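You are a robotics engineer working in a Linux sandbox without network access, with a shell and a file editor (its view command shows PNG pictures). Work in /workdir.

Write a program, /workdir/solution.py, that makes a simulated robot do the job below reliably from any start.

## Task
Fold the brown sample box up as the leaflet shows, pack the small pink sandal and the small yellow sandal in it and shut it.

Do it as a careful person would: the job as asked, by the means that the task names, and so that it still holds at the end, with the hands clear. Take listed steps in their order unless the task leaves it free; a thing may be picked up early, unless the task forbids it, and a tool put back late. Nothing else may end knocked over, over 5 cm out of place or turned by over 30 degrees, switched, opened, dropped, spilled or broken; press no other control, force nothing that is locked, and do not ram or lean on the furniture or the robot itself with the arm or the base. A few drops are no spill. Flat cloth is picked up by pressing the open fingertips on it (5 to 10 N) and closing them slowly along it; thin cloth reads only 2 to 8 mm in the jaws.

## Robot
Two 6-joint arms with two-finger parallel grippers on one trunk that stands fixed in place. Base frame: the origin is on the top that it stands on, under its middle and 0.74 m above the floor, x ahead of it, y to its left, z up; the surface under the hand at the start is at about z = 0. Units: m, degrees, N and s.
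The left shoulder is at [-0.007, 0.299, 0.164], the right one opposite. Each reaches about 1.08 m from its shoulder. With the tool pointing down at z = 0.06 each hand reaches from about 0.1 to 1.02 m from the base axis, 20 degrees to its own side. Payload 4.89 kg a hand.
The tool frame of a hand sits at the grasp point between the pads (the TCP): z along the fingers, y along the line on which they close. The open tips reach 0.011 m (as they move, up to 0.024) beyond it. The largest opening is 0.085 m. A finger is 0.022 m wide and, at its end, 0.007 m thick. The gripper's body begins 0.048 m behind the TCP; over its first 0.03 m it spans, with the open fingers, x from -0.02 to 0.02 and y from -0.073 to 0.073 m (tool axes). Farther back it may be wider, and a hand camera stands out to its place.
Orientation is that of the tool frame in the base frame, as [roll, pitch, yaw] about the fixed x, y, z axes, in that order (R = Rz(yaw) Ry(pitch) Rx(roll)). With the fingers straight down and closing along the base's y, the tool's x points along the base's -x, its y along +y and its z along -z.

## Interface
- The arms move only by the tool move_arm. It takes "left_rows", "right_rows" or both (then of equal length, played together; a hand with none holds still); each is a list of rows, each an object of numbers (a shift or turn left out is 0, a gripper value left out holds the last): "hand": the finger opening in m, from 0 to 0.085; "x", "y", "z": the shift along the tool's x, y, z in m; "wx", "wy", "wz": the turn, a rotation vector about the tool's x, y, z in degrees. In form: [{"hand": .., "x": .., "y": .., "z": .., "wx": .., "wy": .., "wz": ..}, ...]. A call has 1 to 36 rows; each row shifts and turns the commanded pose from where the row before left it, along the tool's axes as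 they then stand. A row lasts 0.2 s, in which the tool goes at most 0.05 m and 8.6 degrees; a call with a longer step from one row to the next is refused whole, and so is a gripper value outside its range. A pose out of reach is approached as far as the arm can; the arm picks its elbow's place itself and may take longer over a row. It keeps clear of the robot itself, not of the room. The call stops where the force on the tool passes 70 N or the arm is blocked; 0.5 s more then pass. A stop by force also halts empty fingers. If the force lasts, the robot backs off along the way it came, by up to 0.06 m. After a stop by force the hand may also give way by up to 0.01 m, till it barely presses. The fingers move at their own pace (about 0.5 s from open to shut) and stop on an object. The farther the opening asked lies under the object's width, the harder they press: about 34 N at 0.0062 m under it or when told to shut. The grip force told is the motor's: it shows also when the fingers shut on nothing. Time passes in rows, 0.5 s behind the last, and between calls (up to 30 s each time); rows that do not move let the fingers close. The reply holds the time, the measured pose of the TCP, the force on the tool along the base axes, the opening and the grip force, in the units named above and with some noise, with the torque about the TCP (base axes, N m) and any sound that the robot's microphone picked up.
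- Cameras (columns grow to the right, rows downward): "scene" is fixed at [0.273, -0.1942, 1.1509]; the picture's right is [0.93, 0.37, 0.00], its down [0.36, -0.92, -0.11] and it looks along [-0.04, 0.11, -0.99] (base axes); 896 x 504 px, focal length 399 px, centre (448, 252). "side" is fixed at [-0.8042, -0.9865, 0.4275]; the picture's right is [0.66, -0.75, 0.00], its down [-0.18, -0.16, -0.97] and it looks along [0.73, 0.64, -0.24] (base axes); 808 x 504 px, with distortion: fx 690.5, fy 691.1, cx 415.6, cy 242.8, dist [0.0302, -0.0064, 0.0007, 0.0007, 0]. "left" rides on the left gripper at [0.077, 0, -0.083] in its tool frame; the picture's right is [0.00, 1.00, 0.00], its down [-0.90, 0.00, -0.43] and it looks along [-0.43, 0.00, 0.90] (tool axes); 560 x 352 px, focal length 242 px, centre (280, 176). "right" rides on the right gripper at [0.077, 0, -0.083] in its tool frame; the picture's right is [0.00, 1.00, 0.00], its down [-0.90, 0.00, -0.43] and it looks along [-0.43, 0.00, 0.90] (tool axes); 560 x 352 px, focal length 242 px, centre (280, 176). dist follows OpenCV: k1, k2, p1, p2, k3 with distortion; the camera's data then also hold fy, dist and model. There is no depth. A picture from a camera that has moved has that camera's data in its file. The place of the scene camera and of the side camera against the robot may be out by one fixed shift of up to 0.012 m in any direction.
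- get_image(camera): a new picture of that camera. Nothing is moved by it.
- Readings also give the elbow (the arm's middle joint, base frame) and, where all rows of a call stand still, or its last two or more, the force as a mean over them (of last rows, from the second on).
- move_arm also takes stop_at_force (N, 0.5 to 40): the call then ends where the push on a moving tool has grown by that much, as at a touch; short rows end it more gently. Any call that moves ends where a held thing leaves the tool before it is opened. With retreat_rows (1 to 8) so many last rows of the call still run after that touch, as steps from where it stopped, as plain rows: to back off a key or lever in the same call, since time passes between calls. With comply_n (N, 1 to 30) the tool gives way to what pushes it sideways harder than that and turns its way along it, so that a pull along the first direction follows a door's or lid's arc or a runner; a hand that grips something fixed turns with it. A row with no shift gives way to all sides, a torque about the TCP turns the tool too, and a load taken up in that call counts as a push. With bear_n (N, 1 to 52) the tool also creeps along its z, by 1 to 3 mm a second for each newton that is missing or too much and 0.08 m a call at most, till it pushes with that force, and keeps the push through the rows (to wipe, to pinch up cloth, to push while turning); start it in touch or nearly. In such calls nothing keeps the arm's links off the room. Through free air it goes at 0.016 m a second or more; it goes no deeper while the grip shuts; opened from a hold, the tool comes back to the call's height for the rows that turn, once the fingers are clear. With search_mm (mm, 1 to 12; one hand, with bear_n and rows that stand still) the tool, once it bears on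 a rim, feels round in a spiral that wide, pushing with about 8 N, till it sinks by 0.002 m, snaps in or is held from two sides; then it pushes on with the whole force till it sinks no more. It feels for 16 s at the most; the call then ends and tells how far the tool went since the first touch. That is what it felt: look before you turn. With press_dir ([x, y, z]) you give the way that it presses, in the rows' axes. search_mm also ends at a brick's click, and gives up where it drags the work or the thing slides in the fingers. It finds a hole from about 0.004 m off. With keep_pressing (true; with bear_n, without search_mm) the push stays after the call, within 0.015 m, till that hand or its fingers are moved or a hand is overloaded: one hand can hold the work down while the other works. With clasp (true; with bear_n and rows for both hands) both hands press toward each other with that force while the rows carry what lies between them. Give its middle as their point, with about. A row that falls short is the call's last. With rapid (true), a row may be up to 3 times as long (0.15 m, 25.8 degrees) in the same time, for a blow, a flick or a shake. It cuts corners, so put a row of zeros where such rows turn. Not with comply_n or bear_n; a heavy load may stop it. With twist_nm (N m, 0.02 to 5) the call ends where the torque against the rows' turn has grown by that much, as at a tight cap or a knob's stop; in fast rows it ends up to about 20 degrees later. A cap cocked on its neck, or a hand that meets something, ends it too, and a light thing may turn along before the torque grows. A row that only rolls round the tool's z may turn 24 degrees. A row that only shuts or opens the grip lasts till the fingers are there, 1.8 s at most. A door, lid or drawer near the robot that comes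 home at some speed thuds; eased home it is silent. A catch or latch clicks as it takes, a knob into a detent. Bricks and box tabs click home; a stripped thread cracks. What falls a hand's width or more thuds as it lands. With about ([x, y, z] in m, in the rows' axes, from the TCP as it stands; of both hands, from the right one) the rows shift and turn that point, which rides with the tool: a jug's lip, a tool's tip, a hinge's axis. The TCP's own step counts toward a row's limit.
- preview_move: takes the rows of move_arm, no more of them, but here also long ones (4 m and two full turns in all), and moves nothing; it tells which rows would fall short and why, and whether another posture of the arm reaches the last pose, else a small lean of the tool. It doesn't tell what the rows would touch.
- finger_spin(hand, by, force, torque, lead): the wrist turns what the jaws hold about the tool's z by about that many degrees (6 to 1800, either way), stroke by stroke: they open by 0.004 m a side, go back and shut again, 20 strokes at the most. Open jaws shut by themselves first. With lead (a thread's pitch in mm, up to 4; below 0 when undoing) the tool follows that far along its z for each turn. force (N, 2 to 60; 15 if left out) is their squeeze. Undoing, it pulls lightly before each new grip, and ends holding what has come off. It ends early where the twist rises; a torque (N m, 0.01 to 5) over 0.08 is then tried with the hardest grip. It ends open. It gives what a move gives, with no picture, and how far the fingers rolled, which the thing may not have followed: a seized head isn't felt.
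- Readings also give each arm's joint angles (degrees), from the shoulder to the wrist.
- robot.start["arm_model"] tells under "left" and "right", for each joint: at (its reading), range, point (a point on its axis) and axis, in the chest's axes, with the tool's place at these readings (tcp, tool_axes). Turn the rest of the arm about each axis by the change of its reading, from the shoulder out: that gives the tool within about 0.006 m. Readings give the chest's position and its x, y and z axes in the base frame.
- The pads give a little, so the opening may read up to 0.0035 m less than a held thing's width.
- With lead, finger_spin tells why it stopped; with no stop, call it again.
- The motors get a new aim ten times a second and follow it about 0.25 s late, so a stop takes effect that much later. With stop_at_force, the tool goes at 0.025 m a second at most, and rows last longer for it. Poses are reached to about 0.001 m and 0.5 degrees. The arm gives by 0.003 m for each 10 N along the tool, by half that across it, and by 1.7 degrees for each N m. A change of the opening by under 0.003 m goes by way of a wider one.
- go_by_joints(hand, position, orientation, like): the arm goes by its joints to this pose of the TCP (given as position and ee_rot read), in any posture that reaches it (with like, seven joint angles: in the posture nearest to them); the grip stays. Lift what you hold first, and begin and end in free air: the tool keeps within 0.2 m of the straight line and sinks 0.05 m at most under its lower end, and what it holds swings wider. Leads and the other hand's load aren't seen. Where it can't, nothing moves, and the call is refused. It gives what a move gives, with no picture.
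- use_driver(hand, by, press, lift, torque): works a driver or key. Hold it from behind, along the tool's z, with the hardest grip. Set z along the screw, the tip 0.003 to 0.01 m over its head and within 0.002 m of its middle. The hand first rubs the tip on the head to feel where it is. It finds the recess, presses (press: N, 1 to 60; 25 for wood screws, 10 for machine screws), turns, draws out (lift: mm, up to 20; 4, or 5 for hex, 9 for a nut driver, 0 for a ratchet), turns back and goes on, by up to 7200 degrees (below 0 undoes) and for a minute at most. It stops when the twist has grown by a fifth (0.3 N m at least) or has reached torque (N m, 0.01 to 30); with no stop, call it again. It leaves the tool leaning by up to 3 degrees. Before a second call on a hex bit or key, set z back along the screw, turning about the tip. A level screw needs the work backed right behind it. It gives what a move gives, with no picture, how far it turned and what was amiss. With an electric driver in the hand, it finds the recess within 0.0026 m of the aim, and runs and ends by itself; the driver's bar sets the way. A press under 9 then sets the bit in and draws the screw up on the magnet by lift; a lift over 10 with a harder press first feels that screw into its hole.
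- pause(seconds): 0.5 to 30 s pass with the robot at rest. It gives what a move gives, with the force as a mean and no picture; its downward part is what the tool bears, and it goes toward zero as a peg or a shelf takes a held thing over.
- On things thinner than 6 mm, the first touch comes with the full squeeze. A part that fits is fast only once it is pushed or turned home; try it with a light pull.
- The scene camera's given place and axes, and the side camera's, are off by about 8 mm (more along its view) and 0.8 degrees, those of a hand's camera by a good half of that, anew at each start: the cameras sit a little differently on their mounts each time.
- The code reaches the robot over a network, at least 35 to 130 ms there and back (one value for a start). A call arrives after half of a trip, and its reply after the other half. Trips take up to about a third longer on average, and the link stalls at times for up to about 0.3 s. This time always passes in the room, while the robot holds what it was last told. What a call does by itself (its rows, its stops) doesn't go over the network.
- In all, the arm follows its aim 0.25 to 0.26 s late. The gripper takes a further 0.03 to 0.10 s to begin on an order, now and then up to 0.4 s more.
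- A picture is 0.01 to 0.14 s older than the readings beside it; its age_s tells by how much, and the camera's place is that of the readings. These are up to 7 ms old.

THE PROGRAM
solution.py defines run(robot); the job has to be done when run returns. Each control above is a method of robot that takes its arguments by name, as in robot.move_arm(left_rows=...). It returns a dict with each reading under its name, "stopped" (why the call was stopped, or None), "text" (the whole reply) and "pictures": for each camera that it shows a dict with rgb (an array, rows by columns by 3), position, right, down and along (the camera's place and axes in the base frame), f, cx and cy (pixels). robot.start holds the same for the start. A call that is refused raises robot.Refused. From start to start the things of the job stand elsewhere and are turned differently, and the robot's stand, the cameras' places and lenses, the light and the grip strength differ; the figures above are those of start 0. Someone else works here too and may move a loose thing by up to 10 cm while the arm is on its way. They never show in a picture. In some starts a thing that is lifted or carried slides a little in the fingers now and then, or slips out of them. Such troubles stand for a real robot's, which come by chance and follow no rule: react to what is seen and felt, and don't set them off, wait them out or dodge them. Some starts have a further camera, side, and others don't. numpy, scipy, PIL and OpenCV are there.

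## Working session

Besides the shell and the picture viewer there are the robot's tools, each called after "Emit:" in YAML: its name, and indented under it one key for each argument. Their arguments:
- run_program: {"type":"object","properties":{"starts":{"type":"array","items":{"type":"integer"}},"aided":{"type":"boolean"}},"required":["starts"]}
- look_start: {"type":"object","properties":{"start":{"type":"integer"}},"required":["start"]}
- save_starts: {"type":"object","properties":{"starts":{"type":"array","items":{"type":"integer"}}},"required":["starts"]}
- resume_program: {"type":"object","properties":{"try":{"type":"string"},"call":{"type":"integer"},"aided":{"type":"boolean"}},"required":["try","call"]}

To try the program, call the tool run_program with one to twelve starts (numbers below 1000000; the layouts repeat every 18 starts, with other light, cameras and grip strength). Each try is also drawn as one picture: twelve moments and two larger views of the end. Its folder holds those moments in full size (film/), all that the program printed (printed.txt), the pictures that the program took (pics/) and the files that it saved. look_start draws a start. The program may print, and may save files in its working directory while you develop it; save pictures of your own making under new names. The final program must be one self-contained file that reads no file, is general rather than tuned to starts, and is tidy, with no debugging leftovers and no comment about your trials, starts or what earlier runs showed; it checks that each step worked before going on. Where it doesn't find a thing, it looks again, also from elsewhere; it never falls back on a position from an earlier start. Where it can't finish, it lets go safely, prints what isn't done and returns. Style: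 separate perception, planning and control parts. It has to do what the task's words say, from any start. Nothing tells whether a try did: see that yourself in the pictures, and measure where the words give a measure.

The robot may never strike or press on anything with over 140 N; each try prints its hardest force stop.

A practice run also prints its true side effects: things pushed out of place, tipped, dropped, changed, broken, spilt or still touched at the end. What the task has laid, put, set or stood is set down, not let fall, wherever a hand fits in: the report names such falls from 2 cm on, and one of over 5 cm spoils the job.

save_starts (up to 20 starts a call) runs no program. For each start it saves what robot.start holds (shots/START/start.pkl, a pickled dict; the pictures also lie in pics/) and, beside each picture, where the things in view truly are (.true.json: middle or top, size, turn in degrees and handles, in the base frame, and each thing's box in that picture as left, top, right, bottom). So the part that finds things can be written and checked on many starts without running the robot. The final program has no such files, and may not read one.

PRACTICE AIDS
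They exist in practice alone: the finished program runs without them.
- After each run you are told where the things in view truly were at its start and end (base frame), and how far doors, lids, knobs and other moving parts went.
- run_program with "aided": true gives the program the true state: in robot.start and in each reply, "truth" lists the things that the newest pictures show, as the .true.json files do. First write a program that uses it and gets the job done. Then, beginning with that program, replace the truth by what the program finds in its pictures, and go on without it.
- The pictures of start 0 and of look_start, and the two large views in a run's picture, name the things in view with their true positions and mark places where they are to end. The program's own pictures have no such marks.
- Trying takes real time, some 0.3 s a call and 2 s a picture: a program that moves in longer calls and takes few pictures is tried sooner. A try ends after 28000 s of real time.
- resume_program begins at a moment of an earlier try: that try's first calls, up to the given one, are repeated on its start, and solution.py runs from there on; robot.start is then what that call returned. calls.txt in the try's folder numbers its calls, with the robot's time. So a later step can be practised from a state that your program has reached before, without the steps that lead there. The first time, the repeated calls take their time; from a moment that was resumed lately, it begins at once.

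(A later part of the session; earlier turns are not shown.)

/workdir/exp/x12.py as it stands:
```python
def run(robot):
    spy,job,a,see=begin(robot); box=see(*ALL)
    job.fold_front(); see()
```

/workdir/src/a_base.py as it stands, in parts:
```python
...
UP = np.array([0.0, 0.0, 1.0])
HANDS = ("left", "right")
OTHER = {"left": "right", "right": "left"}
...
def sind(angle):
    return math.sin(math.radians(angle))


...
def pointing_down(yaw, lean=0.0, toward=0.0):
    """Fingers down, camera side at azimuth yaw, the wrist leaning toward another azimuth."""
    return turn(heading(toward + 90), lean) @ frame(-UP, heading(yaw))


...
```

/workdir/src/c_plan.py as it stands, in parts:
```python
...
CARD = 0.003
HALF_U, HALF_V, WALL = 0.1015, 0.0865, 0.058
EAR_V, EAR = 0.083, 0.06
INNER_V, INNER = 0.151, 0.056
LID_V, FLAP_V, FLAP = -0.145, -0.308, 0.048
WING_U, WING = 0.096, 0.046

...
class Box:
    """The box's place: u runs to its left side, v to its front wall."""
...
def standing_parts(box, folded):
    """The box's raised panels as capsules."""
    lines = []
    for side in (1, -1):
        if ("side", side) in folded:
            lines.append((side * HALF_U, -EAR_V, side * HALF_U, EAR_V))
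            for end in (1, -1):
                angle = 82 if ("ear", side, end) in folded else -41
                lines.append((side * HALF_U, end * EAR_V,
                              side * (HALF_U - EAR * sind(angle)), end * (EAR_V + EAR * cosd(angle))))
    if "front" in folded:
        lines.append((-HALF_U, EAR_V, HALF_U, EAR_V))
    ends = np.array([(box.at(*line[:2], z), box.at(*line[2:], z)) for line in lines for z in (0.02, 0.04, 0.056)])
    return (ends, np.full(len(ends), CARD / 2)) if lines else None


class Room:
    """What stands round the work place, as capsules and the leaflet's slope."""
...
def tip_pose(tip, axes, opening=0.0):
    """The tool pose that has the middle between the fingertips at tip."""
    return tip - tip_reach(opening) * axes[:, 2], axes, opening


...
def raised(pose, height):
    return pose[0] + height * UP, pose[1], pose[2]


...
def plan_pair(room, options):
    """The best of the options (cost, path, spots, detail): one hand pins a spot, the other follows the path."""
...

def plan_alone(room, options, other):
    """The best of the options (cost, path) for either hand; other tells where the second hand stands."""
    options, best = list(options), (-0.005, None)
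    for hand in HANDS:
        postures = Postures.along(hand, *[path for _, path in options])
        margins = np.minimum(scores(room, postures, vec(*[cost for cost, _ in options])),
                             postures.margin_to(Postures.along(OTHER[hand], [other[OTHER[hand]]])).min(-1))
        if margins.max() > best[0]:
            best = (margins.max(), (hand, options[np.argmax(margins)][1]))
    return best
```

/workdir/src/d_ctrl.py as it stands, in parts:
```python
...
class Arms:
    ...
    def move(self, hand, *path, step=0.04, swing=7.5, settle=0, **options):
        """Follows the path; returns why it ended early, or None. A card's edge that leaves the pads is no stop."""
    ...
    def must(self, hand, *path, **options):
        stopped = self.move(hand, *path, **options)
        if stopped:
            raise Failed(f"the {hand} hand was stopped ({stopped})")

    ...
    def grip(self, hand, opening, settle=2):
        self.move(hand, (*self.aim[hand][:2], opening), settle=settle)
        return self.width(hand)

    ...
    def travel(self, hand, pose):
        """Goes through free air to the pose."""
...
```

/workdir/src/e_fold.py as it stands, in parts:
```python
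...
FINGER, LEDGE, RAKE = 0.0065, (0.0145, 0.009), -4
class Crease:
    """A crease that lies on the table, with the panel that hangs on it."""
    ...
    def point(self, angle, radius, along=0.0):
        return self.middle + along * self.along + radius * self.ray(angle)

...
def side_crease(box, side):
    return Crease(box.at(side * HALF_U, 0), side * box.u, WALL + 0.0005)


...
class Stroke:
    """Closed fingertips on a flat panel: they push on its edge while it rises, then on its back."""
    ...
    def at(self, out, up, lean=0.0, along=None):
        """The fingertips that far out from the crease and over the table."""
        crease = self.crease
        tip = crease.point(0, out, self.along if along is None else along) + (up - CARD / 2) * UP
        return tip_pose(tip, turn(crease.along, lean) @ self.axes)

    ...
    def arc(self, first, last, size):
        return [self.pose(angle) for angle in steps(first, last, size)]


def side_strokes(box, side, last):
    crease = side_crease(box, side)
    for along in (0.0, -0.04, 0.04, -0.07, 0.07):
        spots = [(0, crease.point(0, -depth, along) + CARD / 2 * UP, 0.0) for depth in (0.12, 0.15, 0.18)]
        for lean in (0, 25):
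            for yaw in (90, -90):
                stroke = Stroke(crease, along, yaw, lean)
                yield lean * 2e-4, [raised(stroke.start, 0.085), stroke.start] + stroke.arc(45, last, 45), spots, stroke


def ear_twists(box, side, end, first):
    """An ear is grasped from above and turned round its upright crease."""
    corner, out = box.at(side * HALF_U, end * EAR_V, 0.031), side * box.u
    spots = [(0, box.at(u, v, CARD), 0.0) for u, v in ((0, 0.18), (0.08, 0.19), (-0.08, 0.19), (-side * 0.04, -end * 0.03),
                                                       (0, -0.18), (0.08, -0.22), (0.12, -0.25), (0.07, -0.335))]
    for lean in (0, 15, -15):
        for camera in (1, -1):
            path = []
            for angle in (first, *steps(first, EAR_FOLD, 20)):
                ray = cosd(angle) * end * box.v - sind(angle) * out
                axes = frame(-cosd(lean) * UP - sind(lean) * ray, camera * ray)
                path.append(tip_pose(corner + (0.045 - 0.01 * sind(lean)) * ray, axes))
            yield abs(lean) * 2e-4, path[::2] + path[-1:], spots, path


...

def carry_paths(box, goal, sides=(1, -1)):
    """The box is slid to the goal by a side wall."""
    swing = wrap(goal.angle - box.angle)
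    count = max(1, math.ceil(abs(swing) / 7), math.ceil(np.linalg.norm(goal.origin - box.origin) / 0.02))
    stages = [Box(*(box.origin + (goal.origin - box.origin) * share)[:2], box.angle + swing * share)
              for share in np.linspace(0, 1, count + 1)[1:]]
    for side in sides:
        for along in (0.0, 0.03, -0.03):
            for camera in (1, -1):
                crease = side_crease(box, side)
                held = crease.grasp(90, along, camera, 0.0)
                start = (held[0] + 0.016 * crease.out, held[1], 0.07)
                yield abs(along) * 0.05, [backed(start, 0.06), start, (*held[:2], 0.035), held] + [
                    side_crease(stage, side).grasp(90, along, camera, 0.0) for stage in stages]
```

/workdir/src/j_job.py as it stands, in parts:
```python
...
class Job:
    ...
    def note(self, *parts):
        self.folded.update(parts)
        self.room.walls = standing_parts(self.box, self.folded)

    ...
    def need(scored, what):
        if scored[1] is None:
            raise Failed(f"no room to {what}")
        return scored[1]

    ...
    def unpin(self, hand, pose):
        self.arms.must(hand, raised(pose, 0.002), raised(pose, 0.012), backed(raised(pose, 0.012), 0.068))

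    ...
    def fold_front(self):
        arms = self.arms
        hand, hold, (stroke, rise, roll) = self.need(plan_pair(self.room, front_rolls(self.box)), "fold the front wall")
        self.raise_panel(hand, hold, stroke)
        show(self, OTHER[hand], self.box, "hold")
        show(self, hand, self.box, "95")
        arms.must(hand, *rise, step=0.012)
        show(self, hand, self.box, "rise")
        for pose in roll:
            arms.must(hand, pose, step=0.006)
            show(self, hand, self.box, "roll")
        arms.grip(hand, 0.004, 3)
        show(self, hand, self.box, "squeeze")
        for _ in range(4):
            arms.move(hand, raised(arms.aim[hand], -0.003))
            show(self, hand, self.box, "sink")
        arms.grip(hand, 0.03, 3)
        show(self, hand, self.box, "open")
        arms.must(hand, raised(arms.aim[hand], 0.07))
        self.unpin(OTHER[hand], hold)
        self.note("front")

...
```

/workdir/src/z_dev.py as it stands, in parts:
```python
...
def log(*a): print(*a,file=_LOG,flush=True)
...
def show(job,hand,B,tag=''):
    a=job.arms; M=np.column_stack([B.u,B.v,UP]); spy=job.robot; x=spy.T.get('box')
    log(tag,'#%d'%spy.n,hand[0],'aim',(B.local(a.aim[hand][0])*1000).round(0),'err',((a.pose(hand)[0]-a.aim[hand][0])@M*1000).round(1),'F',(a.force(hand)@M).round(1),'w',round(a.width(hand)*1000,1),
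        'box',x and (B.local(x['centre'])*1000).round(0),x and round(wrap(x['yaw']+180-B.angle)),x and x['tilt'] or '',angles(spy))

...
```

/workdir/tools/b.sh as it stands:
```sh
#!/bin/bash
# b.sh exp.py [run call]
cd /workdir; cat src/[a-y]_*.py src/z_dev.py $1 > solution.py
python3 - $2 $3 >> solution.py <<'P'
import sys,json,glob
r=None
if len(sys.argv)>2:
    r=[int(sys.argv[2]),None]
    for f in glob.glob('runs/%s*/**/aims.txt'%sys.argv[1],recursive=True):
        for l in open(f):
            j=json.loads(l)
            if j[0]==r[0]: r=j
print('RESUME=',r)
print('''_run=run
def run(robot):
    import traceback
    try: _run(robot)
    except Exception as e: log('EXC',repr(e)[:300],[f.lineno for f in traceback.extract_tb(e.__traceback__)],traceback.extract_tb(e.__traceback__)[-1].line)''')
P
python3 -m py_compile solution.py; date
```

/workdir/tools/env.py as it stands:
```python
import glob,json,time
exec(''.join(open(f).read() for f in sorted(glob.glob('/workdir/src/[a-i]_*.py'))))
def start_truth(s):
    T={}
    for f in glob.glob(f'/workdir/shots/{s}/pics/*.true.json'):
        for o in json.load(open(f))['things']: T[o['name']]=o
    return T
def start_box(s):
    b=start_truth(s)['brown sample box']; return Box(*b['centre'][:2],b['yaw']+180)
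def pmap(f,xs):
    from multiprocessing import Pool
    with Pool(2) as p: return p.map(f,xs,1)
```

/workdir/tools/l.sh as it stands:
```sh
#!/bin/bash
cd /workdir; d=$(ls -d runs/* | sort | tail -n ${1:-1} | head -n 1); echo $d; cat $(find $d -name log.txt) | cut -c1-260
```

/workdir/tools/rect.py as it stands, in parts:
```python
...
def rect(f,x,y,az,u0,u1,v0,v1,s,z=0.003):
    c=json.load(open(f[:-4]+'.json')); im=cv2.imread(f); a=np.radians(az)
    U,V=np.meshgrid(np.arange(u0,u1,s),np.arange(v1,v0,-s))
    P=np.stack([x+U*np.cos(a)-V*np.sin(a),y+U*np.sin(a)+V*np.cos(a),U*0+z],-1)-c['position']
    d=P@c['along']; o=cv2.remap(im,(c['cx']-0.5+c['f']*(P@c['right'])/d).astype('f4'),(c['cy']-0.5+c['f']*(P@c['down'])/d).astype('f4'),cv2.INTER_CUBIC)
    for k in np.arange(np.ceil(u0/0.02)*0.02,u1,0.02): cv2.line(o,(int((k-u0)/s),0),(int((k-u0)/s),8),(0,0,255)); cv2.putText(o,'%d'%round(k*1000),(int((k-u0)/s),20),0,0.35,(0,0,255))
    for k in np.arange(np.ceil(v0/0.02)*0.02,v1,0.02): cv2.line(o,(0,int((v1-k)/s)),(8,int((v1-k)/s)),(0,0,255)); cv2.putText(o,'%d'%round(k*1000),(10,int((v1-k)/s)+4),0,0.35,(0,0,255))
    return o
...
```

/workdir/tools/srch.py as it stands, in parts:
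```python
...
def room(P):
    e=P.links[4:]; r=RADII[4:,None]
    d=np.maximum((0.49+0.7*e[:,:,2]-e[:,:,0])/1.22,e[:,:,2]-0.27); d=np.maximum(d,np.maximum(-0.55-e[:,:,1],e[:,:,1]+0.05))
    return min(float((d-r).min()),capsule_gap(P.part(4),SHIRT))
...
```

```bash
cd /workdir; tools/l.sh | sed 's/lbe=.. lfe=.. ls=.. rbe=.. rfe=.. rs=..//'
```

```text
runs/050_start0
SEE #115 [ 0.161 -0.132  0.   ] -3.7 t 0 
ground #123 l aim [-20. 218.  22.] err [1.2 0.2 2.5] F [-2.3 -0.5  6.5] w 0.0 box [1. 0. 1.] 0  
push #124 l aim [-20. 210.  22.] err [0.9 1.6 2.3] F [ 1.4  5.6 11.4] w 0.0 box [1. 0. 1.] 0  
push #125 l aim [-20. 206.  22.] err [1.  4.3 2.4] F [ 0.8 15.7 13.7] w 0.0 box [1. 0. 1.] 0  
prised #126 l aim [-20. 173.  70.] err [1.5 1.6 3. ] F [-4.6  8.7 12.5] w 0.0 box [ 2. -2.  1.] 1  iw=58  wt=10
ajar #127 l aim [-20. 221.  30.] err [ 2.5 -1.3  0.3] F [-0.   0.4  0.2] w 0.0 box [ 2. -2.  1.] 1  iw=26  wt=1
85 #128 l aim [-20. 167.  63.] err [ 1.5 -0.8  0.7] F [1.4 3.3 1.5] w 0.0 box [ 2. -2.  1.] 1  fw=4 iw=71  wt=12
hold #128 r aim [ 40. -35.  15.] err [ 2.   1.2 13.5] F [-4.8 -2.2 39.4] w 0.0 box [ 2. -2.  1.] 1  fw=4 iw=71  wt=12
95 #128 l aim [-20. 167.  63.] err [ 1.5 -0.8  0.7] F [1.4 3.3 1.5] w 0.0 box [ 2. -2.  1.] 1  fw=4 iw=71  wt=12
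rise #129 l aim [-20.  53.  93.] err [ 1.5 -1.   1.4] F [1.  1.9 2.7] w 0.0 box [ 2. -2.  1.] 1  fw=90 iw=75  wt=10
roll #130 l aim [-20.  66.  92.] err [ 2.  -1.   2.6] F [-0.7 -0.4  1.8] w 28.3 box [ 2. -2.  1.] 1  fw=82 iw=83  wt=10
roll #131 l aim [-20.  84.  86.] err [ 2.1 -0.3  1.7] F [-0.4 -1.1  2.1] w 63.1 box [ 2. -2.  1.] 1  fw=78 iw=87  wt=10
roll #132 l aim [-20.  84.  72.] err [ 2.1 -1.6  4.5] F [-2.8 -4.6 10.4] w 64.4 box [ 2. -2.  1.] 1  fw=80 iw=97  wt=11
  NOTE #133 ['stopped in row 3 (left hand): the held thing left the tool; the commanded pose is now the measured one'] [([0.1479, -0.0585, 0.074], [1.0, -0.2, 1.5], [-0.08, 0.0, 0.04])]
roll #134 l aim [-20.  71.  73.] err [0.7 0.2 0.1] F [1.7 1.1 2.4] w 38.8 box [ 2. -2.  2.] 1  fw=85 iw=109  wt=10
roll #135 l aim [-20.  72.  64.] err [ 0.2 -1.4  1. ] F [ 0.9 -0.7  4. ] w 32.3 box [ 2. -2.  2.] 1  fw=89 iw=121  wt=10
  NOTE #136 ['stopped in row 2 (left hand): the held thing left the tool; the commanded pose is now the measured one'] [([0.1454, -0.057, 0.0546], [0.9, 1.0, 0.7], [0.07, 0.04, 0.02])]
roll #137 l aim [-20.  76.  54.] err [-0.3 -0.6  0.8] F [-1.4 -0.2  2.8] w 27.2 box [2. 1. 2.] 0  fw=90 iw=128  wt=19
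roll #138 l aim [-20.  80.  49.] err [ 0.1 -1.1  3.4] F [ 0.1  0.3 10.1] w 19.5 box [2. 1. 2.] 0  fw=90 iw=126  wt=34
squeeze #139 l aim [-20.  80.  49.] err [ 0.  -0.2  1. ] F [-0.3  0.9  2.9] w 9.7 box [ 2. -4.  2.] 0  fw=90 iw=123  wt=55
sink #140 l aim [-20.  80.  46.] err [ 0.1 -0.3  3.7] F [-3.4  4.9 11.7] w 9.3 box [ 2. -4.  2.] 0  fw=90 iw=122  wt=58
sink #141 l aim [-20.  80.  43.] err [ 0.1 -0.4  6.6] F [-3.7  7.  18.4] w 9.3 box [ 2. -4.  2.] 0  fw=90 iw=120  wt=59
sink #142 l aim [-20.  80.  40.] err [-0.1 -0.5  9.2] F [-3.4  8.5 25.6] w 9.3 box [ 2. -4.  2.] 0  fw=90 iw=120  wt=60
sink #143 l aim [-20.  80.  37.] err [ 0.5 -0.7  9.3] F [-2.9  9.5 26.7] w 9.3 box [ 2. -4.  2.] 0  fw=90 iw=120  wt=60
open #144 l aim [-20.  79.  47.] err [0. 0. 0.] F [-0.1 -0.   0.7] w 30.2 box [2. 5. 2.] 0  fw=88 iw=107  wt=44
EXC Failed('the left hand was stopped (fell short)') [967, 962, 865, 491] raise Failed(f"the {hand} hand was stopped ({stopped})")
```

```bash
cd /workdir; python3 - <<'E'
s=open('src/e_fold.py').read()
s=s.replace('''def carry_paths(''','''def rim_presses(box):
    """Closed fingertips on the rolled front wall's top."""
    for u in (0.05, -0.05, 0.07, -0.07, 0.085, -0.085):
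        for lean in (0, 15, 30):
            for yaw in (0, 90, 180, 270):
                axes = pointing_down(box.angle + yaw, lean, box.angle + (0 if u > 0 else 180))
                heel = (0.011 if yaw % 180 == 0 else FINGER) * sind(lean)
                pose = tip_pose(box.at(u, EAR_V, RIM + heel), axes)
                yield lean * 1e-4 + abs(u) * 0.03, [raised(pose, 0.03), pose]


def carry_paths(''')
open('src/e_fold.py','w').write(s)
s=open('src/c_plan.py').read()
s=s.replace("HALF_U, HALF_V, WALL = 0.1015, 0.0865, 0.058","HALF_U, HALF_V, WALL, RIM = 0.1015, 0.0865, 0.058, 0.061")
s=s.replace('''def plan_alone(room, options, other):
    """The best of the options (cost, path) for either hand; other tells where the second hand stands."""
    options, best = list(options), (-0.005, None)
    for hand in HANDS:''','''def plan_alone(room, options, other, hands=HANDS):
    """The best of the options (cost, path) for one hand; other tells where the second hand stands."""
    options, best = list(options), (-0.005, None)
    for hand in hands:''')
open('src/c_plan.py','w').write(s)
s=open('src/j_job.py').read()
a=s.index('        arms.grip(hand, 0.004, 3)'); b=s.index('        self.note("front")')
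s=s[:a]+'''        arms.grip(hand, 0.007, 3)
        show(self, hand, self.box, "squeeze")
        holder = OTHER[hand]
        self.unpin(holder, hold)
        scored = plan_alone(self.room, rim_presses(self.box), arms.aim, (holder,))
        log(scored[0])
        over, rim = self.need(scored, "press the tabs home")[1]
        arms.travel(holder, over)
        for depth in (0.003, 0.0, -0.004, -0.008, -0.012, -0.016):
            arms.must(holder, raised(rim, depth), step=0.006)
            show(self, holder, self.box, "rim")
        arms.must(holder, over)
        show(self, hand, self.box, "off")
        arms.grip(hand, 0.03, 3)
        show(self, hand, self.box, "open")
        arms.move(hand, raised(arms.aim[hand], 0.07))
'''+s[b:]
s=s.replace('''        for pose in roll:
            arms.must(hand, pose, step=0.006)
            show(self, hand, self.box, "roll")
''','''        arms.must(hand, *roll, step=0.006)
        show(self, hand, self.box, "roll")
''')
open('src/j_job.py','w').write(s)
E
tools/b.sh exp/x12.py 048 115
```

```text
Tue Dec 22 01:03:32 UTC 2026
```

Emit:
resume_program:
  try: "048_start0"
  call: 115
  aided: true

```text
start 0: the program ran to its end; ended at 332 s after 27 calls; force stops 0; side effects: none; picture: runs/051_start0/film.png
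truly, at the start (base frame, m): brown sample box middle [0.153, -0.208, 0.002], turned -178.0 degrees; small pink sandal middle [0.058, 0.243, 0.015], turned 25.0 degrees; brown sample box inside top [0.153, -0.21, 0.003], turned -178.0 degrees; small yellow sandal middle [0.193, 0.066, 0.015], turned -149.0 degrees; box leaflet middle [0.609, -0.33, 0.133], turned -93.0 degrees; grey t-shirt middle [0.43, -0.019, 0.047]; folded teal t-shirt middle [0.467, -0.724, 0.029], turned -89.0 degrees; folded teal t-shirt middle [0.484, -0.719, 0.009], turned -91.0 degrees; brown sample box left lid wing middle [0.28, -0.434, 0.002], turned to 0.0 degrees (shut 90.0, open 0.0); jewel stud middle [0.438, 0.234, 0.022], turned 0.0 degrees; brown sample box left back ear middle [0.287, -0.317, 0.002], turned to 0.0 degrees (shut 90.0, open 0.0); low glitter strap middle [0.524, 0.302, 0.025], turned 0.0 degrees; tall silver strap middle [0.47, 0.302, 0.034], turned 0.0 degrees; brown sample box left front ear middle [0.28, -0.092, 0.002], turned to -0.0 degrees (shut 90.0, open 0.0)
truly, at the end (base frame, m): brown sample box middle [0.162, -0.135, 0.002], turned 177.0 degrees; small pink sandal middle [0.058, 0.243, 0.015], turned 25.0 degrees; brown sample box inside top [0.162, -0.136, 0.003], turned 177.0 degrees; small yellow sandal middle [0.103, 0.168, 0.015], turned -169.0 degrees; brown sample box wall top middle [0.167, -0.051, 0.06], turned to 80.3 degrees (shut 90.0, open 0.0); brown sample box left front ear middle [0.24, -0.056, 0.031], turned to 89.6 degrees (shut 90.0, open 0.0); brown sample box inner wall middle [0.167, -0.055, 0.032], turned to 98.9 degrees (shut 90.0, open 0.0); brown sample box front wall middle [0.167, -0.048, 0.031], turned to 89.6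 degrees (shut 90.0, open 0.0); brown sample box right front ear middle [0.095, -0.047, 0.031], turned to 89.6 degrees (shut 90.0, open 0.0); brown sample box left side middle [0.264, -0.14, 0.031], turned to 88.9 degrees (shut 90.0, open 0.0); brown sample box right side middle [0.061, -0.129, 0.031], turned to 88.9 degrees (shut 90.0, open 0.0); grey t-shirt middle [0.43, -0.019, 0.047]; brown sample box left back ear middle [0.23, -0.227, 0.031], turned to 80.3 degrees (shut 90.0, open 0.0); brown sample box right back ear middle [0.084, -0.219, 0.031], turned to 79.6 degrees (shut 90.0, open 0.0); brown sample box back wall middle [0.156, -0.25, 0.002], turned to -0.2 degrees (shut 90.0, open 0.0); bent shank middle [0.257, 0.212, 0.035], turned 0.0 degrees
truly, parts that move: brown sample box left lid wing turns from 90 (shut) to 0 (open) degrees: 0 at the start, 0 to 0.4 on the way, 0.4 at the end; brown sample box left back ear turns from 90 (shut) to 0 (open) degrees: 0 at the start, 0 to 80.4 on the way, 80.3 at the end; brown sample box left front ear turns from 90 (shut) to 0 (open) degrees: -0 at the start, -0 to 90.9 on the way, 89.6 at the end; brown sample box right back ear turns from 90 (shut) to 0 (open) degrees: 79.7 at the start, 79.6 to 79.7 on the way, 79.6 at the end; brown sample box right side turns from 90 (shut) to 0 (open) degrees: 86.6 at the start, 82.8 to 88.9 on the way, 88.9 at the end; brown sample box back wall turns from 90 (shut) to 0 (open) degrees: -0 at the start, -1 to 0.3 on the way, -0.2 at the end; brown sample box lid flap turns from 90 (shut) to 0 (open) degrees: -0 at the start, -0 to -0 on the way, -0 at the end; brown sample box right front ear turns from 90 (shut) to 0 (open) degrees: 79.9 at the start, 79.8 to 90.9 on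 the way, 89.6 at the end
```

```bash
cd /workdir; tools/l.sh | sed 's/lbe=.. lfe=.. ls=.. rbe=.. rfe=.. rs=..//'
```

```text
runs/051_start0
SEE #115 [ 0.161 -0.132  0.   ] -3.7 t 0 
ground #123 l aim [-20. 218.  22.] err [ 0.9 -0.1  2.4] F [-3.7  1.8  9. ] w 0.0 box [1. 0. 1.] 0  
push #124 l aim [-20. 210.  22.] err [1.5 1.8 2.2] F [ 0.2  6.1 11.9] w 0.0 box [1. 0. 1.] 0  
push #125 l aim [-20. 206.  22.] err [1.5 4.5 2.4] F [-1.5 17.4 17.1] w 0.0 box [1. 0. 1.] 0  
prised #126 l aim [-20. 174.  70.] err [1.7 3.1 2.3] F [-4.3  9.3 13. ] w 0.0 box [ 2. -2.  1.] 1  iw=57  wt=9
ajar #127 l aim [-20. 221.  30.] err [ 1.5 -0.9 -0.6] F [0.3 0.1 0.9] w 0.0 box [ 2. -2.  1.] 1  iw=25 
85 #128 l aim [-20. 167.  63.] err [1.7 0.1 0.3] F [-1.4  2.3  1.6] w 0.0 box [ 2. -2.  1.] 1  fw=4 iw=72  wt=11
hold #128 r aim [ 40. -35.  15.] err [ 2.1  0.1 13.1] F [-5.5 -3.1 41.5] w 0.0 box [ 2. -2.  1.] 1  fw=4 iw=72  wt=11
95 #128 l aim [-20. 167.  63.] err [1.7 0.1 0.3] F [-1.4  2.3  1.6] w 0.0 box [ 2. -2.  1.] 1  fw=4 iw=72  wt=11
rise #129 l aim [-20.  53.  93.] err [ 3.1 -0.8  0.6] F [-0.5  2.1  3.3] w 0.0 box [ 2. -2.  1.] 1  fw=90 iw=77  wt=10
roll #130 l aim [-20.  80.  49.] err [ 3.6 -4.3  7.6] F [ -1.3 -12.   17.1] w 22.3 box [ 2. -2.  1.] 1  fw=90 iw=126  wt=26
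squeeze #131 l aim [-20.  80.  49.] err [3.4 0.2 2.1] F [3.5 0.8 5. ] w 12.1 box [ 2. -2.  1.] 1  fw=90 iw=124  wt=50
0.012516483327157393
rim #134 r aim [97. 83. 88.] err [1.2 0.9 1.4] F [0.1 0.3 0. ] w 0.0 box [ 1. -3.  2.] 1  fw=90 iw=120  wt=60
rim #135 r aim [97. 83. 85.] err [1.4 0.1 1.5] F [-0.5 -0.9  0.5] w 0.0 box [ 1. -3.  2.] 1  fw=90 iw=120  wt=60
rim #136 r aim [97. 83. 81.] err [1.6 0.1 4.2] F [-1.2 -1.4  9.5] w 0.0 box [ 1. -3.  2.] 1  fw=90 iw=119  wt=60
rim #137 r aim [97. 83. 77.] err [1.6 0.4 7.9] F [-4.8 -1.8 21.7] w 0.0 box [ 1. -3.  2.] 1  fw=90 iw=119  wt=61
rim #138 r aim [97. 83. 73.] err [ 2.1  0.3 10.4] F [-7.8 -0.8 31.1] w 0.0 box [ 1. -3.  2.] 1  fw=90 iw=108  wt=72
  NOTE #139 ['heard: click, click'] [([0.2655, -0.0556, 0.0826], [-6.6, -2.6, 40.0], [-0.24, 0.42, 0.0])]
rim #139 r aim [97. 83. 69.] err [ 2.2 -0.  13.4] F [-6.4 -3.  40. ] w 0.0 box [ 1. -3.  3.] 1 1 bw=-1 fw=90 iw=99  wt=82
off #140 l aim [-20.  80.  49.] err [ 2.4  0.5 -0.2] F [0.7 0.  0.2] w 9.5 box [ 1. -3.  2.] 1  fw=90 iw=99  wt=82
open #141 l aim [-20.  80.  49.] err [ 2.4  0.5 -0.2] F [-0.3 -0.2 -0.3] w 29.5 box [ 1. -3.  2.] 1  fw=90 iw=99  wt=80
SEE #142 [ 0.162 -0.135  0.   ] -3.0 t 331.8 fw=90 iw=99  wt=80
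```

```bash
cd /workdir; ls v | head -50; ls runs/003_start0/pics | head -50
```

```text
a.jpg
b.jpg
sc0.jpg
sc1.jpg
sc2.jpg
tip.png
000_left.json
000_left.png
000_right.json
000_right.png
000_scene.json
000_scene.png
000_side.json
000_side.png
005_right.json
005_right.png
007_right.json
007_right.png
009_right.json
009_right.png
011_right.json
011_right.png
015_left.json
015_left.png
018_left.json
018_left.png
020_left.json
020_left.png
022_left.json
022_left.png
023_scene.json
023_scene.png
024_side.json
024_side.png
```

```bash
cd /workdir; python3 - <<'E'
from PIL import Image
fs=['005_right','007_right','009_right','011_right','015_left','018_left','020_left','022_left']
ims=[Image.open(f'runs/003_start0/pics/{f}.png').convert('RGB') for f in fs]
W=Image.new('RGB',(560*3,352*3))
for i,im in enumerate(ims): W.paste(im,(560*(i%3),352*(i//3)))
W.save('v/m.jpg',quality=88)
E
```

```text
(no output)
```

View /workdir/v/m.jpg

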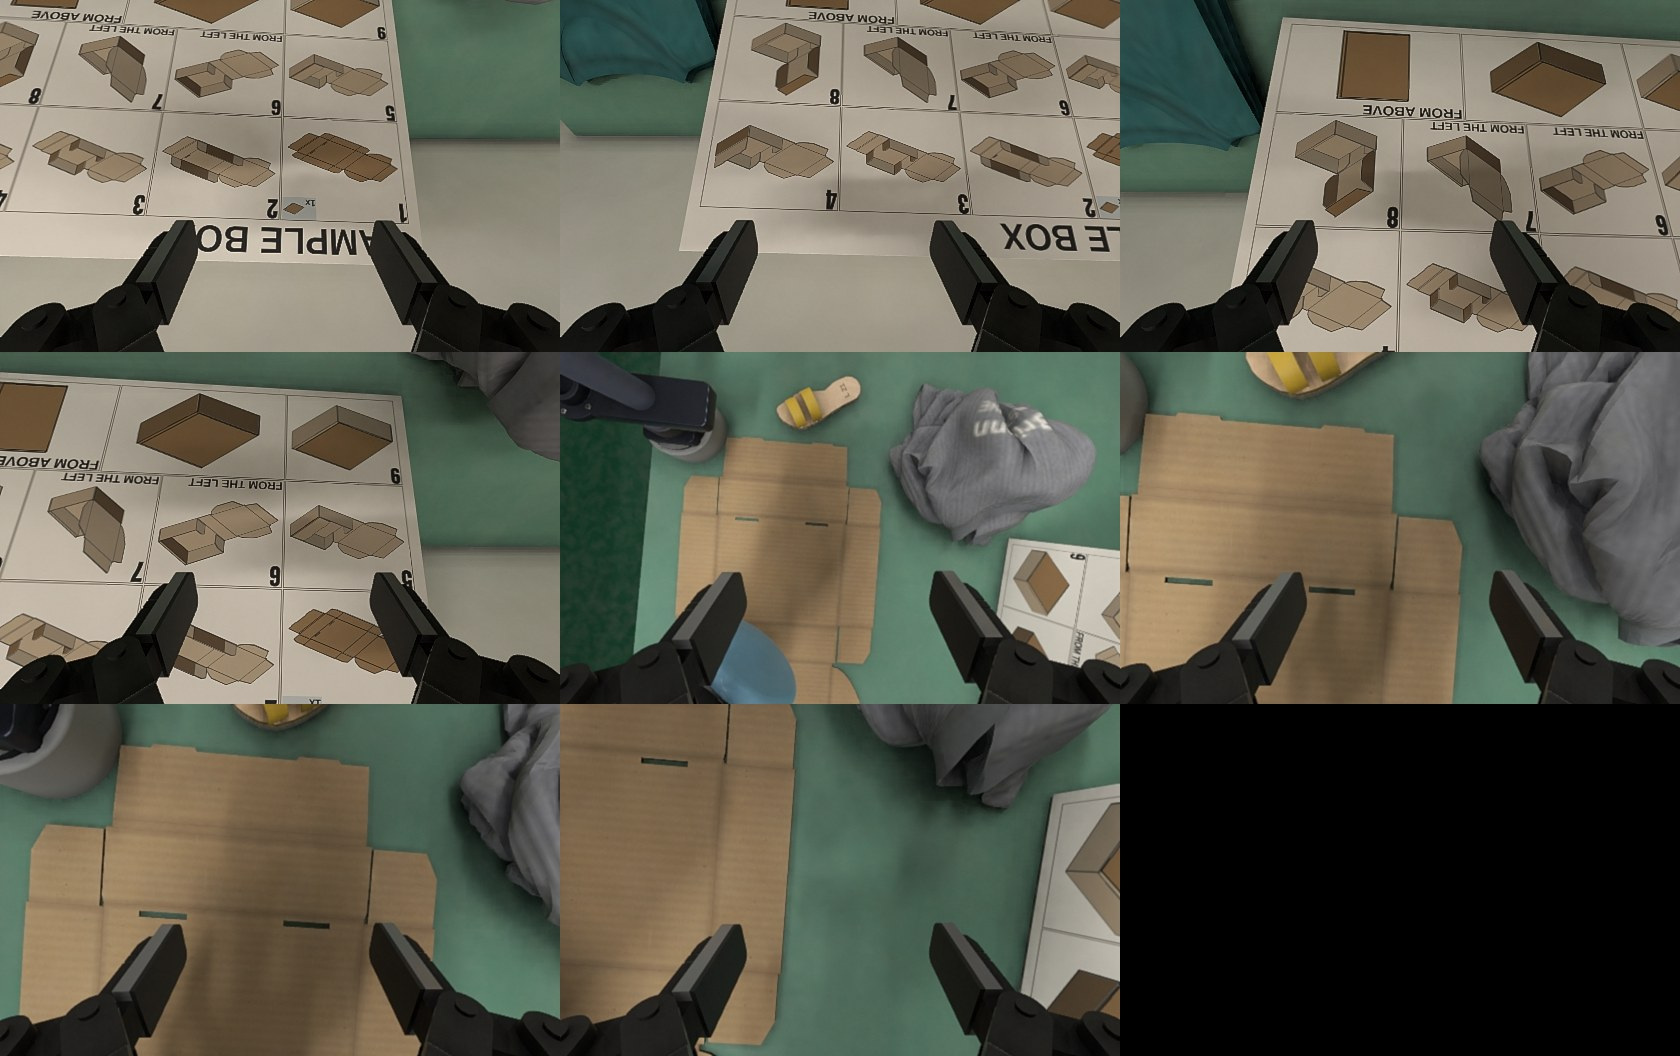

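```bash
cd /workdir; cat tools/rect.py | head -30; cat tools/s16.py | cut -c1-240 | head -40; cat tools/s17.py | cut -c1-240 | head -30
```

```text
import cv2,glob,json,sys,numpy as np
def rect(f,x,y,az,u0,u1,v0,v1,s,z=0.003):
    c=json.load(open(f[:-4]+'.json')); im=cv2.imread(f); a=np.radians(az)
    U,V=np.meshgrid(np.arange(u0,u1,s),np.arange(v1,v0,-s))
    P=np.stack([x+U*np.cos(a)-V*np.sin(a),y+U*np.sin(a)+V*np.cos(a),U*0+z],-1)-c['position']
    d=P@c['along']; o=cv2.remap(im,(c['cx']-0.5+c['f']*(P@c['right'])/d).astype('f4'),(c['cy']-0.5+c['f']*(P@c['down'])/d).astype('f4'),cv2.INTER_CUBIC)
    for k in np.arange(np.ceil(u0/0.02)*0.02,u1,0.02): cv2.line(o,(int((k-u0)/s),0),(int((k-u0)/s),8),(0,0,255)); cv2.putText(o,'%d'%round(k*1000),(int((k-u0)/s),20),0,0.35,(0,0,255))
    for k in np.arange(np.ceil(v0/0.02)*0.02,v1,0.02): cv2.line(o,(0,int((v1-k)/s)),(8,int((v1-k)/s)),(0,0,255)); cv2.putText(o,'%d'%round(k*1000),(10,int((v1-k)/s)+4),0,0.35,(0,0,255))
    return o
if __name__=='__main__':
    a=rect('runs/003_start0/pics/020_left.png',0.153,-0.208,2,-0.18,0.18,0.05,0.23,0.0003)
    b=rect('runs/003_start0/pics/022_left.png',0.153,-0.208,2,-0.18,0.18,-0.17,0.0,0.0003)
    cv2.imwrite('v/a.jpg',np.vstack([a,b]),[1,90])
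import os; os.environ['OPENBLAS_NUM_THREADS']='1'
exec(open('/workdir/tools/env.py').read())
def grasps(B,sides):
    for s in sides:
        for v in (-0.02,0.0,0.03,0.06):
            for lean in (0,20,-20,40,-40,55):
                for cam in (1,-1):
                    z=-cosd(lean)*UP-sind(lean)*B.v
                    yield (s,v,lean),tip_pose(B.at(s*HALF_U,v,0.032),frame(z,cam*B.v))
def pair(room,opts,G):
    best=(-1,None); opts=list(opts); G=list(G)
    for h in HANDS:
        P=Postures.along(h,*[o[1] for o in opts]); own=scores(room,P,vec(*[o[0] for o in opts]))
        H=Postures.along(OTHER[h],*[(g,backed(g,0.06)) for _,g in G]); hm=scores(room,H,0); H=H[:,0]
        for i in np.argsort(-own)[:25]:
            if own[i]<=max(best[0],0): break
            m=np.minimum(np.minimum(hm,H.margin_to(P[i])),own[i])
            if m.max()>best[0]: best=(m.max(),h[0],G[m.argmax()][0])
    return '%3.0f %s %s'%(best[0]*1000,*best[1:]) if best[0]>0.002 else '-'
def job(a):
    B=Box(*a); room=Room(); o=[]
    d=lambda c,ps:min(np.linalg.norm(B.at(*p)[:2]-c) for p in ps)
    sh=d((0.43,-0.019),((.1,.207),(.1,.083),(.1,0),(.1,-.083)))-0.125
    po=d((0,0),[(-.1015,v) for v in (0,.04,.083)]+[(-.141,-.128)])-0.052
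    rb=d((0.06,-0.42),[(-.141,-.128),(-.1015,-.143),(-.05,-.143)])-0.095
    if sh<0.002 or po<0.003 or rb<0.002 or max(B.at(.142,-.3)[0],B.at(.096,-.356)[0])>0.495: return
    r=pair(room,[(c,p[:5]) for c,p,_,_ in ear_sweeps(B,-1,-1)],grasps(B,(-1,))),pair(room,ear_twists(B,-1,-1),grasps(B,(1,-1)))
    if r!=('-','-'): return a,'sh%.0f po%.0f rb%.0f'%(sh*1000,po*1000,rb*1000),'sweep',r[0],'twist',r[1]
for r in pmap(job,[(x/1000,y/1000,az) for az in range(-20,50,10) for x in range(140,260,25) for y in range(-195,-60,25)]):
    if r: print(*r)
import os; os.environ['OPENBLAS_NUM_THREADS']='1'
exec(open('/workdir/tools/env.py').read())
f=lambda b:'%3.0f%s'%(b[0]*1000,b[1][0][0]) if b[1] else '  - '
def job(a):
    B=Box(*a); room=Room(); o=[]
    d=lambda c,ps:min(np.linalg.norm(B.at(*p)[:2]-c) for p in ps)
    sh=d((0.43,-0.019),((.1,.207),(.1,.083),(.1,0),(.1,-.083)))-0.125
    po=d((0,0),[(-.1015,v) for v in (0,.04,.083)]+[(-.141,-.128)])-0.052
    rb=d((0.06,-0.42),[(-.141,-.128),(-.1015,-.143),(-.05,-.143)])-0.095
    if sh<0.002 or po<0.003 or rb<0.002 or max(B.at(.142,-.3)[0],B.at(.096,-.356)[0])>0.5: return
    room.walls=standing_parts(B,{('side',1),('side',-1)})
    ahead=lambda t:sind(t)*B.v+cosd(t)*B.u
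    S=list(ear_sweeps(B,-1,-1)); 
    sp=[(0,p,0.0) for _,p,_ in S[0][2]]+[(0,B.at(u,v,CARD),0.0) for u,v in ((0.12,-0.25),(0.07,-0.335),(0.08,0.19),(-0.08,0.19))]
    ok=[(c,p[:5],sp,x) for c,p,_,x in S if -p[0][1][:,2]@ahead(10)<0.03]
    r=plan_pair(room,ok); r2=plan_pair(room,[(c,p,sp,x) for c,p,_,x in ear_twists(B,-1,-1)])
    r3=plan_alone(room,[(c,p) for c,p,_,x in ear_twists(B,-1,-1)],REST)
    if max(r[0],r2[0])>0.003: return a,'sh%.0f po%.0f rb%.0f'%(sh*1000,po*1000,rb*1000),'sweep',f(r),'twist',f(r2),'alone',f(r3)
for r in pmap(job,[(x/1000,y/1000,az) for az in range(-30,50,10) for x in range(140,260,20) for y in range(-180,-50,20)]):
    if r: print(*r)
```

```bash
cd /workdir; python3 - <<'E'
import sys,json,glob; sys.path.insert(0,'tools')
from rect import *
exec(open('tools/env.py').read())
ims=[]
for s in (0,3,6,9):
    B=start_box(s)
    ims.append(rect(f'shots/{s}/pics/000_right.png',*B.origin[:2],B.angle,-0.18,0.18,-0.38,-0.10,0.0005) if s==6 else rect(f'shots/{s}/pics/000_scene.png',*B.origin[:2],B.angle,-0.18,0.18,-0.38,-0.10,0.0005))
ims[0]=rect('runs/003_start0/pics/015_left.png',0.153,-0.208,2,-0.18,0.18,-0.38,-0.10,0.0005)
ims[1]=rect('runs/003_start0/pics/023_scene.png',0.153,-0.208,2,-0.18,0.18,-0.38,-0.10,0.0005)
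cv2.imwrite('v/a.jpg',np.vstack([np.hstack(ims[:2]),np.hstack(ims[2:])]),[1,88])
T=start_truth(0)
for k,t in T.items():
    if 'wing' in k or 'flap' in k or 'lid' in k: print(k,{a:b for a,b in t.items() if a not in('name','box')})
E
```

```text
brown sample box left lid wing {'centre': [0.28, -0.434, 0.002], 'handles': [[0.3, -0.448, 0.002]], 'moves': 'turns', 'axis': [0.03, -1.0, 0.0], 'pivot': [0.257, -0.432, 0.002], 'now': 0.0, 'shut_open': [90.0, 0.0]}
```

View /workdir/v/a.jpg

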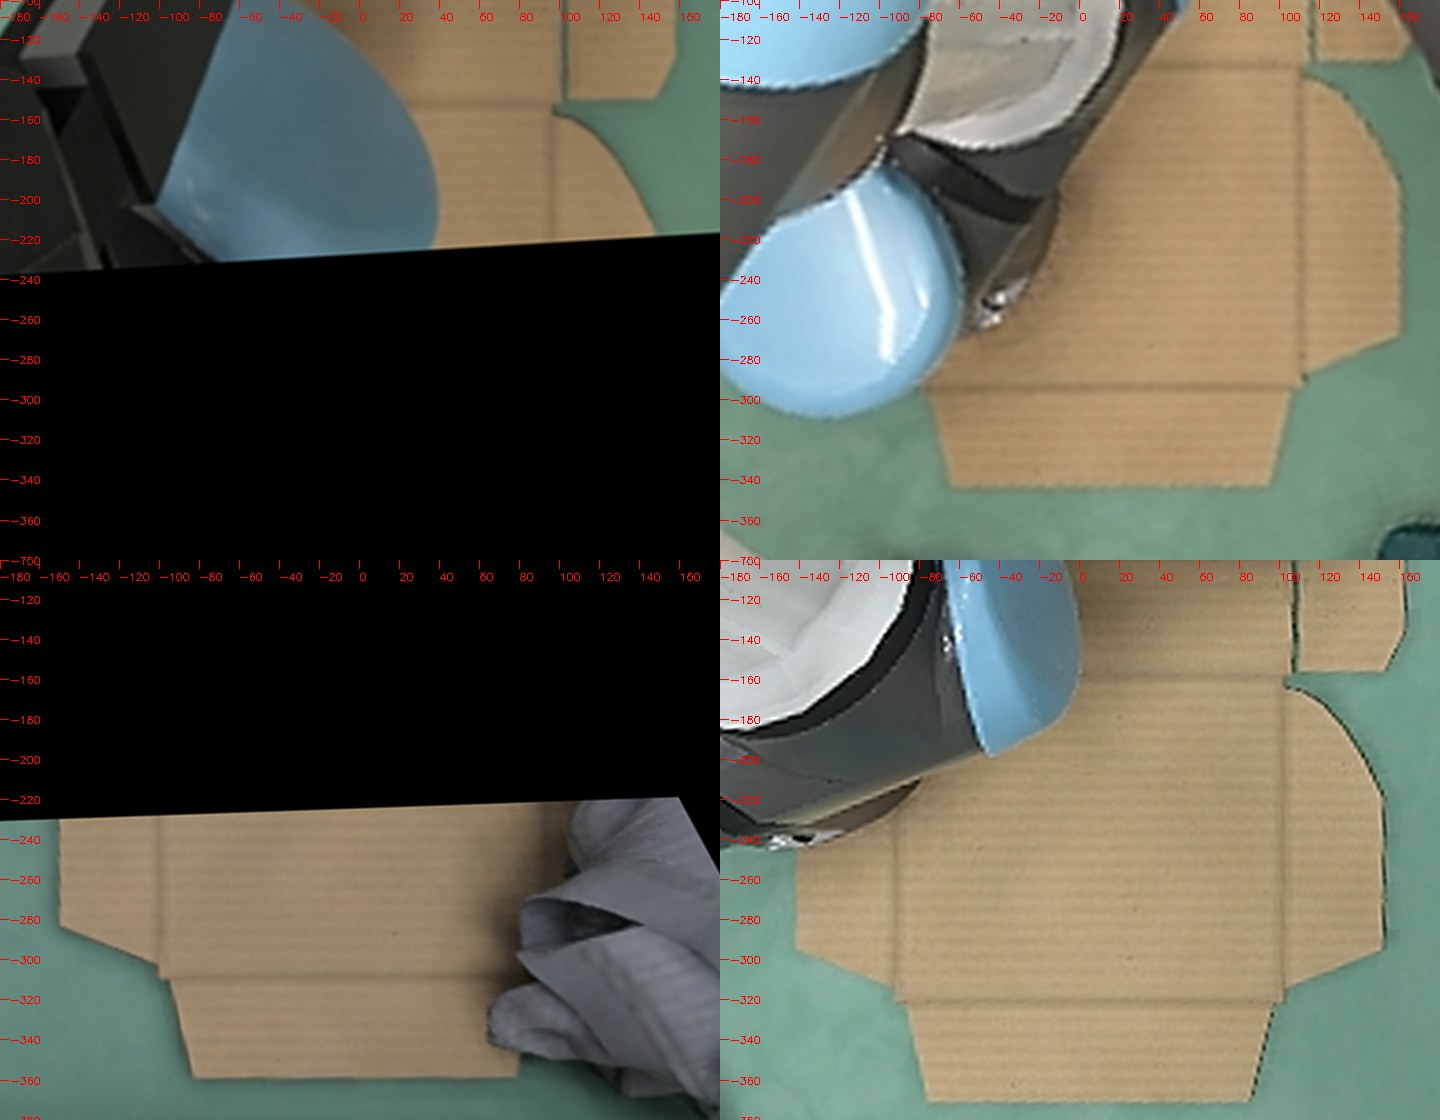

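```bash
cd /workdir; python3 - <<'E'
s=open('src/c_plan.py').read()
s=s.replace("LID_V, FLAP_V, FLAP = -0.145, -0.308, 0.048\nWING_U, WING = 0.096, 0.046","LID_V, FLAP_V, FLAP = -0.145, -0.3075, 0.05\nWING_U, WING = 0.097, 0.0495")
s=s.replace('''    ends = np.array([(box.at(*line[:2], z)''','''    tall = len(lines)
    lines += [(side * WING_U, LID_V - 0.03, side * WING_U, FLAP_V + 0.015) for side in (1, -1) if ("wing", side) in folded]
    if "flap" in folded:
        lines.append((-0.085, FLAP_V, 0.085, FLAP_V))
    ends = np.array([(box.at(*line[:2], z)''').replace("for line in lines for z in (0.02, 0.04, 0.056)])","for i, line in enumerate(lines)\n                     for z in (0.02, 0.04, 0.056 if i < tall else 0.048)])")
open('src/c_plan.py','w').write(s)
s=open('src/e_fold.py').read()
a=s.index("def side_strokes("); b=s.index("def ear_twists(")
s=s[:a]+'''def strokes(crease, places, last):
    """The ways to fold a flat panel over; places tells, for each place along its edge, the spots to pin."""
    for along, spots in places.items():
        for lean in (0, 25):
            for yaw in (90, -90):
                stroke = Stroke(crease, along, yaw, lean)
                yield lean * 2e-4, [raised(stroke.start, 0.085), stroke.start] + stroke.arc(45, last, 45), spots, stroke


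def side_strokes(box, side, last):
    crease = side_crease(box, side)
    return strokes(crease, {along: [(0, crease.point(0, -depth, along) + CARD / 2 * UP, 0.0) for depth in (0.12, 0.15, 0.18)]
                            for along in (0.0, -0.04, 0.04, -0.07, 0.07)}, last)


def wing_strokes(box, side, last):
    spots = [(0, box.at(-side * u, v, CARD), 0.0) for u in (0.02, 0.06) for v in (-0.175, -0.23, -0.28)]
    spots += [(0.004, box.at(-side * u, -0.12, CARD), 0.0) for u in (-0.02, 0.02)]
    return strokes(Crease(box.at(side * WING_U, -0.2425), side * box.u, WING), dict.fromkeys((0.0, 0.025, -0.025), spots), last)


def flap_strokes(box, last):
    spots = [(0, box.at(u, v, CARD), 0.0) for u in (0.0, 0.05, -0.05) for v in (-0.165, -0.195)]
    return strokes(Crease(box.at(0, FLAP_V), -box.v, FLAP), dict.fromkeys((0.0, 0.03, -0.03, 0.055, -0.055), spots), last)


'''+s[b:]
open('src/e_fold.py','w').write(s)
E
cat > tools/s18.py <<'E'
import os; os.environ['OPENBLAS_NUM_THREADS']='1'
exec(open('/workdir/tools/env.py').read())
f=lambda b:'%3.0f%s'%(b[0]*1000,b[1][0][0]) if b[1] else '  - '
ALL={('side',1),('side',-1),'front'}|{('ear',s,e) for s in (1,-1) for e in (1,-1)}
def clear(B,wl,wr,fl):
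    P=lambda ps:np.array([B.at(*p)[:2] for p in ps])
    seg=lambda a,b:[(a[0]+(b[0]-a[0])*t,a[1]+(b[1]-a[1])*t) for t in np.linspace(0,1,8)]
    hi=seg((-.103,.088),(.103,.088))+seg((.103,.088),(.103,-.09))+seg((-.103,.088),(-.103,-.09))
    lo=seg((.1,-.09),(.1,-.31))+seg((-.1,-.09),(-.1,-.31))
    if wl: lo+=seg((.147,-.2),(.147,-.28))
    if wr: lo+=seg((-.147,-.2),(-.147,-.28))
    if fl: lo+=seg((.08,-.357),(-.08,-.357))
    A=P(hi+lo); d=lambda c,Q:np.linalg.norm(Q-c,axis=1).min()
    return d((0.43,-0.019),A)-0.125,d((0,0),P(hi))-0.06,d((0.06,-0.42),A)-0.095,0.5-A[:,0].max(),A[:,1].min()+0.52
def job(a):
    B=Box(*a); room=Room()
    c=clear(B,0,1,0)
    if min(c)<0: return
    room.walls=standing_parts(B,ALL|{('wing',1),'flap'})
    r=plan_pair(room,wing_strokes(B,-1,174))
    if r[0]>0.0:
        room.walls=standing_parts(B,ALL)
        return a,[round(x*1000) for x in c],'R',f(r),'| flat clr %d'%(min(clear(B,1,1,1))*1000),'L',f(plan_pair(room,wing_strokes(B,1,174))),'flap',f(plan_pair(room,flap_strokes(B,174)))
if __name__=='__main__':
  for r in pmap(job,[(x/1000,y/1000,az) for az in range(-20,110,10) for x in range(100,300,25) for y in range(-275,60,25)]):
    if r: print(*r)
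E
time python3 tools/s18.py
```

```text
(0.175, 0.0, -20) [18, 2, 45, 198, 194] R  12r | flat clr -17 L  18l flap   - 
(0.2, 0.025, -20) [3, 16, 80, 173, 219] R  21r | flat clr 3 L  18l flap   - 
(0.2, 0.05, -20) [12, 12, 98, 173, 244] R  22r | flat clr 11 L  18l flap   - 
(0.175, 0.025, -10) [31, 6, 66, 208, 222] R   2r | flat clr 5 L  18l flap   - 
(0.175, 0.05, -10) [35, 2, 91, 208, 247] R  17r | flat clr 1 L  22r flap   - 
(0.2, 0.05, -10) [11, 25, 87, 183, 247] R  13r | flat clr 10 L  24r flap   - 
(0.175, 0.05, 0) [27, 13, 66, 222, 260] R   4r | flat clr 12 L  18l flap   - 
(0.2, 0.05, 0) [2, 38, 70, 197, 260] R   3r | flat clr 2 L  22r flap  -4l
(0.15, -0.225, 60) [94, 95, 16, 32, 28] R   3r | flat clr 0 L  28l flap  25r
(0.15, -0.125, 60) [7, 45, 103, 32, 128] R   1r | flat clr -39 L   -  flap  28r
(0.175, -0.225, 60) [80, 116, 29, 7, 28] R   6r | flat clr -24 L  28l flap  11r
(0.175, -0.2, 60) [59, 104, 50, 7, 53] R  17r | flat clr -24 L  16l flap  11r
(0.175, -0.175, 60) [38, 91, 72, 7, 78] R  17r | flat clr -24 L  10l flap  11r
(0.175, -0.15, 60) [16, 79, 93, 7, 103] R  17r | flat clr -24 L  -3r flap  11r
(0.125, -0.225, 70) [73, 65, 8, 49, 61] R  12r | flat clr 7 L   8l flap  23r
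(0.125, -0.2, 70) [50, 47, 31, 49, 86] R  11r | flat clr 2 L   -  flap  23r
(0.125, -0.175, 70) [27, 31, 55, 49, 111] R  12r | flat clr -21 L   -  flap  23r
(0.125, -0.15, 70) [3, 21, 78, 49, 136] R  15r | flat clr -44 L   -  flap  23r
(0.15, -0.225, 70) [65, 82, 16, 24, 61] R  18r | flat clr -12 L  13l flap   3r
(0.15, -0.2, 70) [41, 66, 40, 24, 86] R  18r | flat clr -12 L   -  flap   3r
(0.15, -0.175, 70) [17, 53, 63, 24, 111] R  15r | flat clr -29 L   -  flap   3r
(0.1, -0.225, 80) [36, 53, 1, 77, 102] R  18r | flat clr -11 L   -  flap  23r
(0.1, -0.2, 80) [11, 29, 26, 77, 127] R  18r | flat clr -35 L   -  flap  23r
(0.125, -0.225, 80) [31, 62, 6, 52, 102] R  19r | flat clr -16 L   -  flap   3l
(0.125, -0.2, 80) [7, 40, 30, 52, 127] R  19r | flat clr -40 L   -  flap   3r
(0.15, -0.225, 80) [27, 75, 10, 27, 102] R  19r | flat clr -20 L   -  flap   - 
(0.15, -0.2, 80) [2, 56, 35, 27, 127] R  17r | flat clr -45 L   -  flap   - 
(0.175, -0.225, 80) [22, 92, 14, 2, 102] R  17r | flat clr -40 L   -  flap   - 
real	0m45.180s
user	0m42.396s
sys	0m44.108s
```

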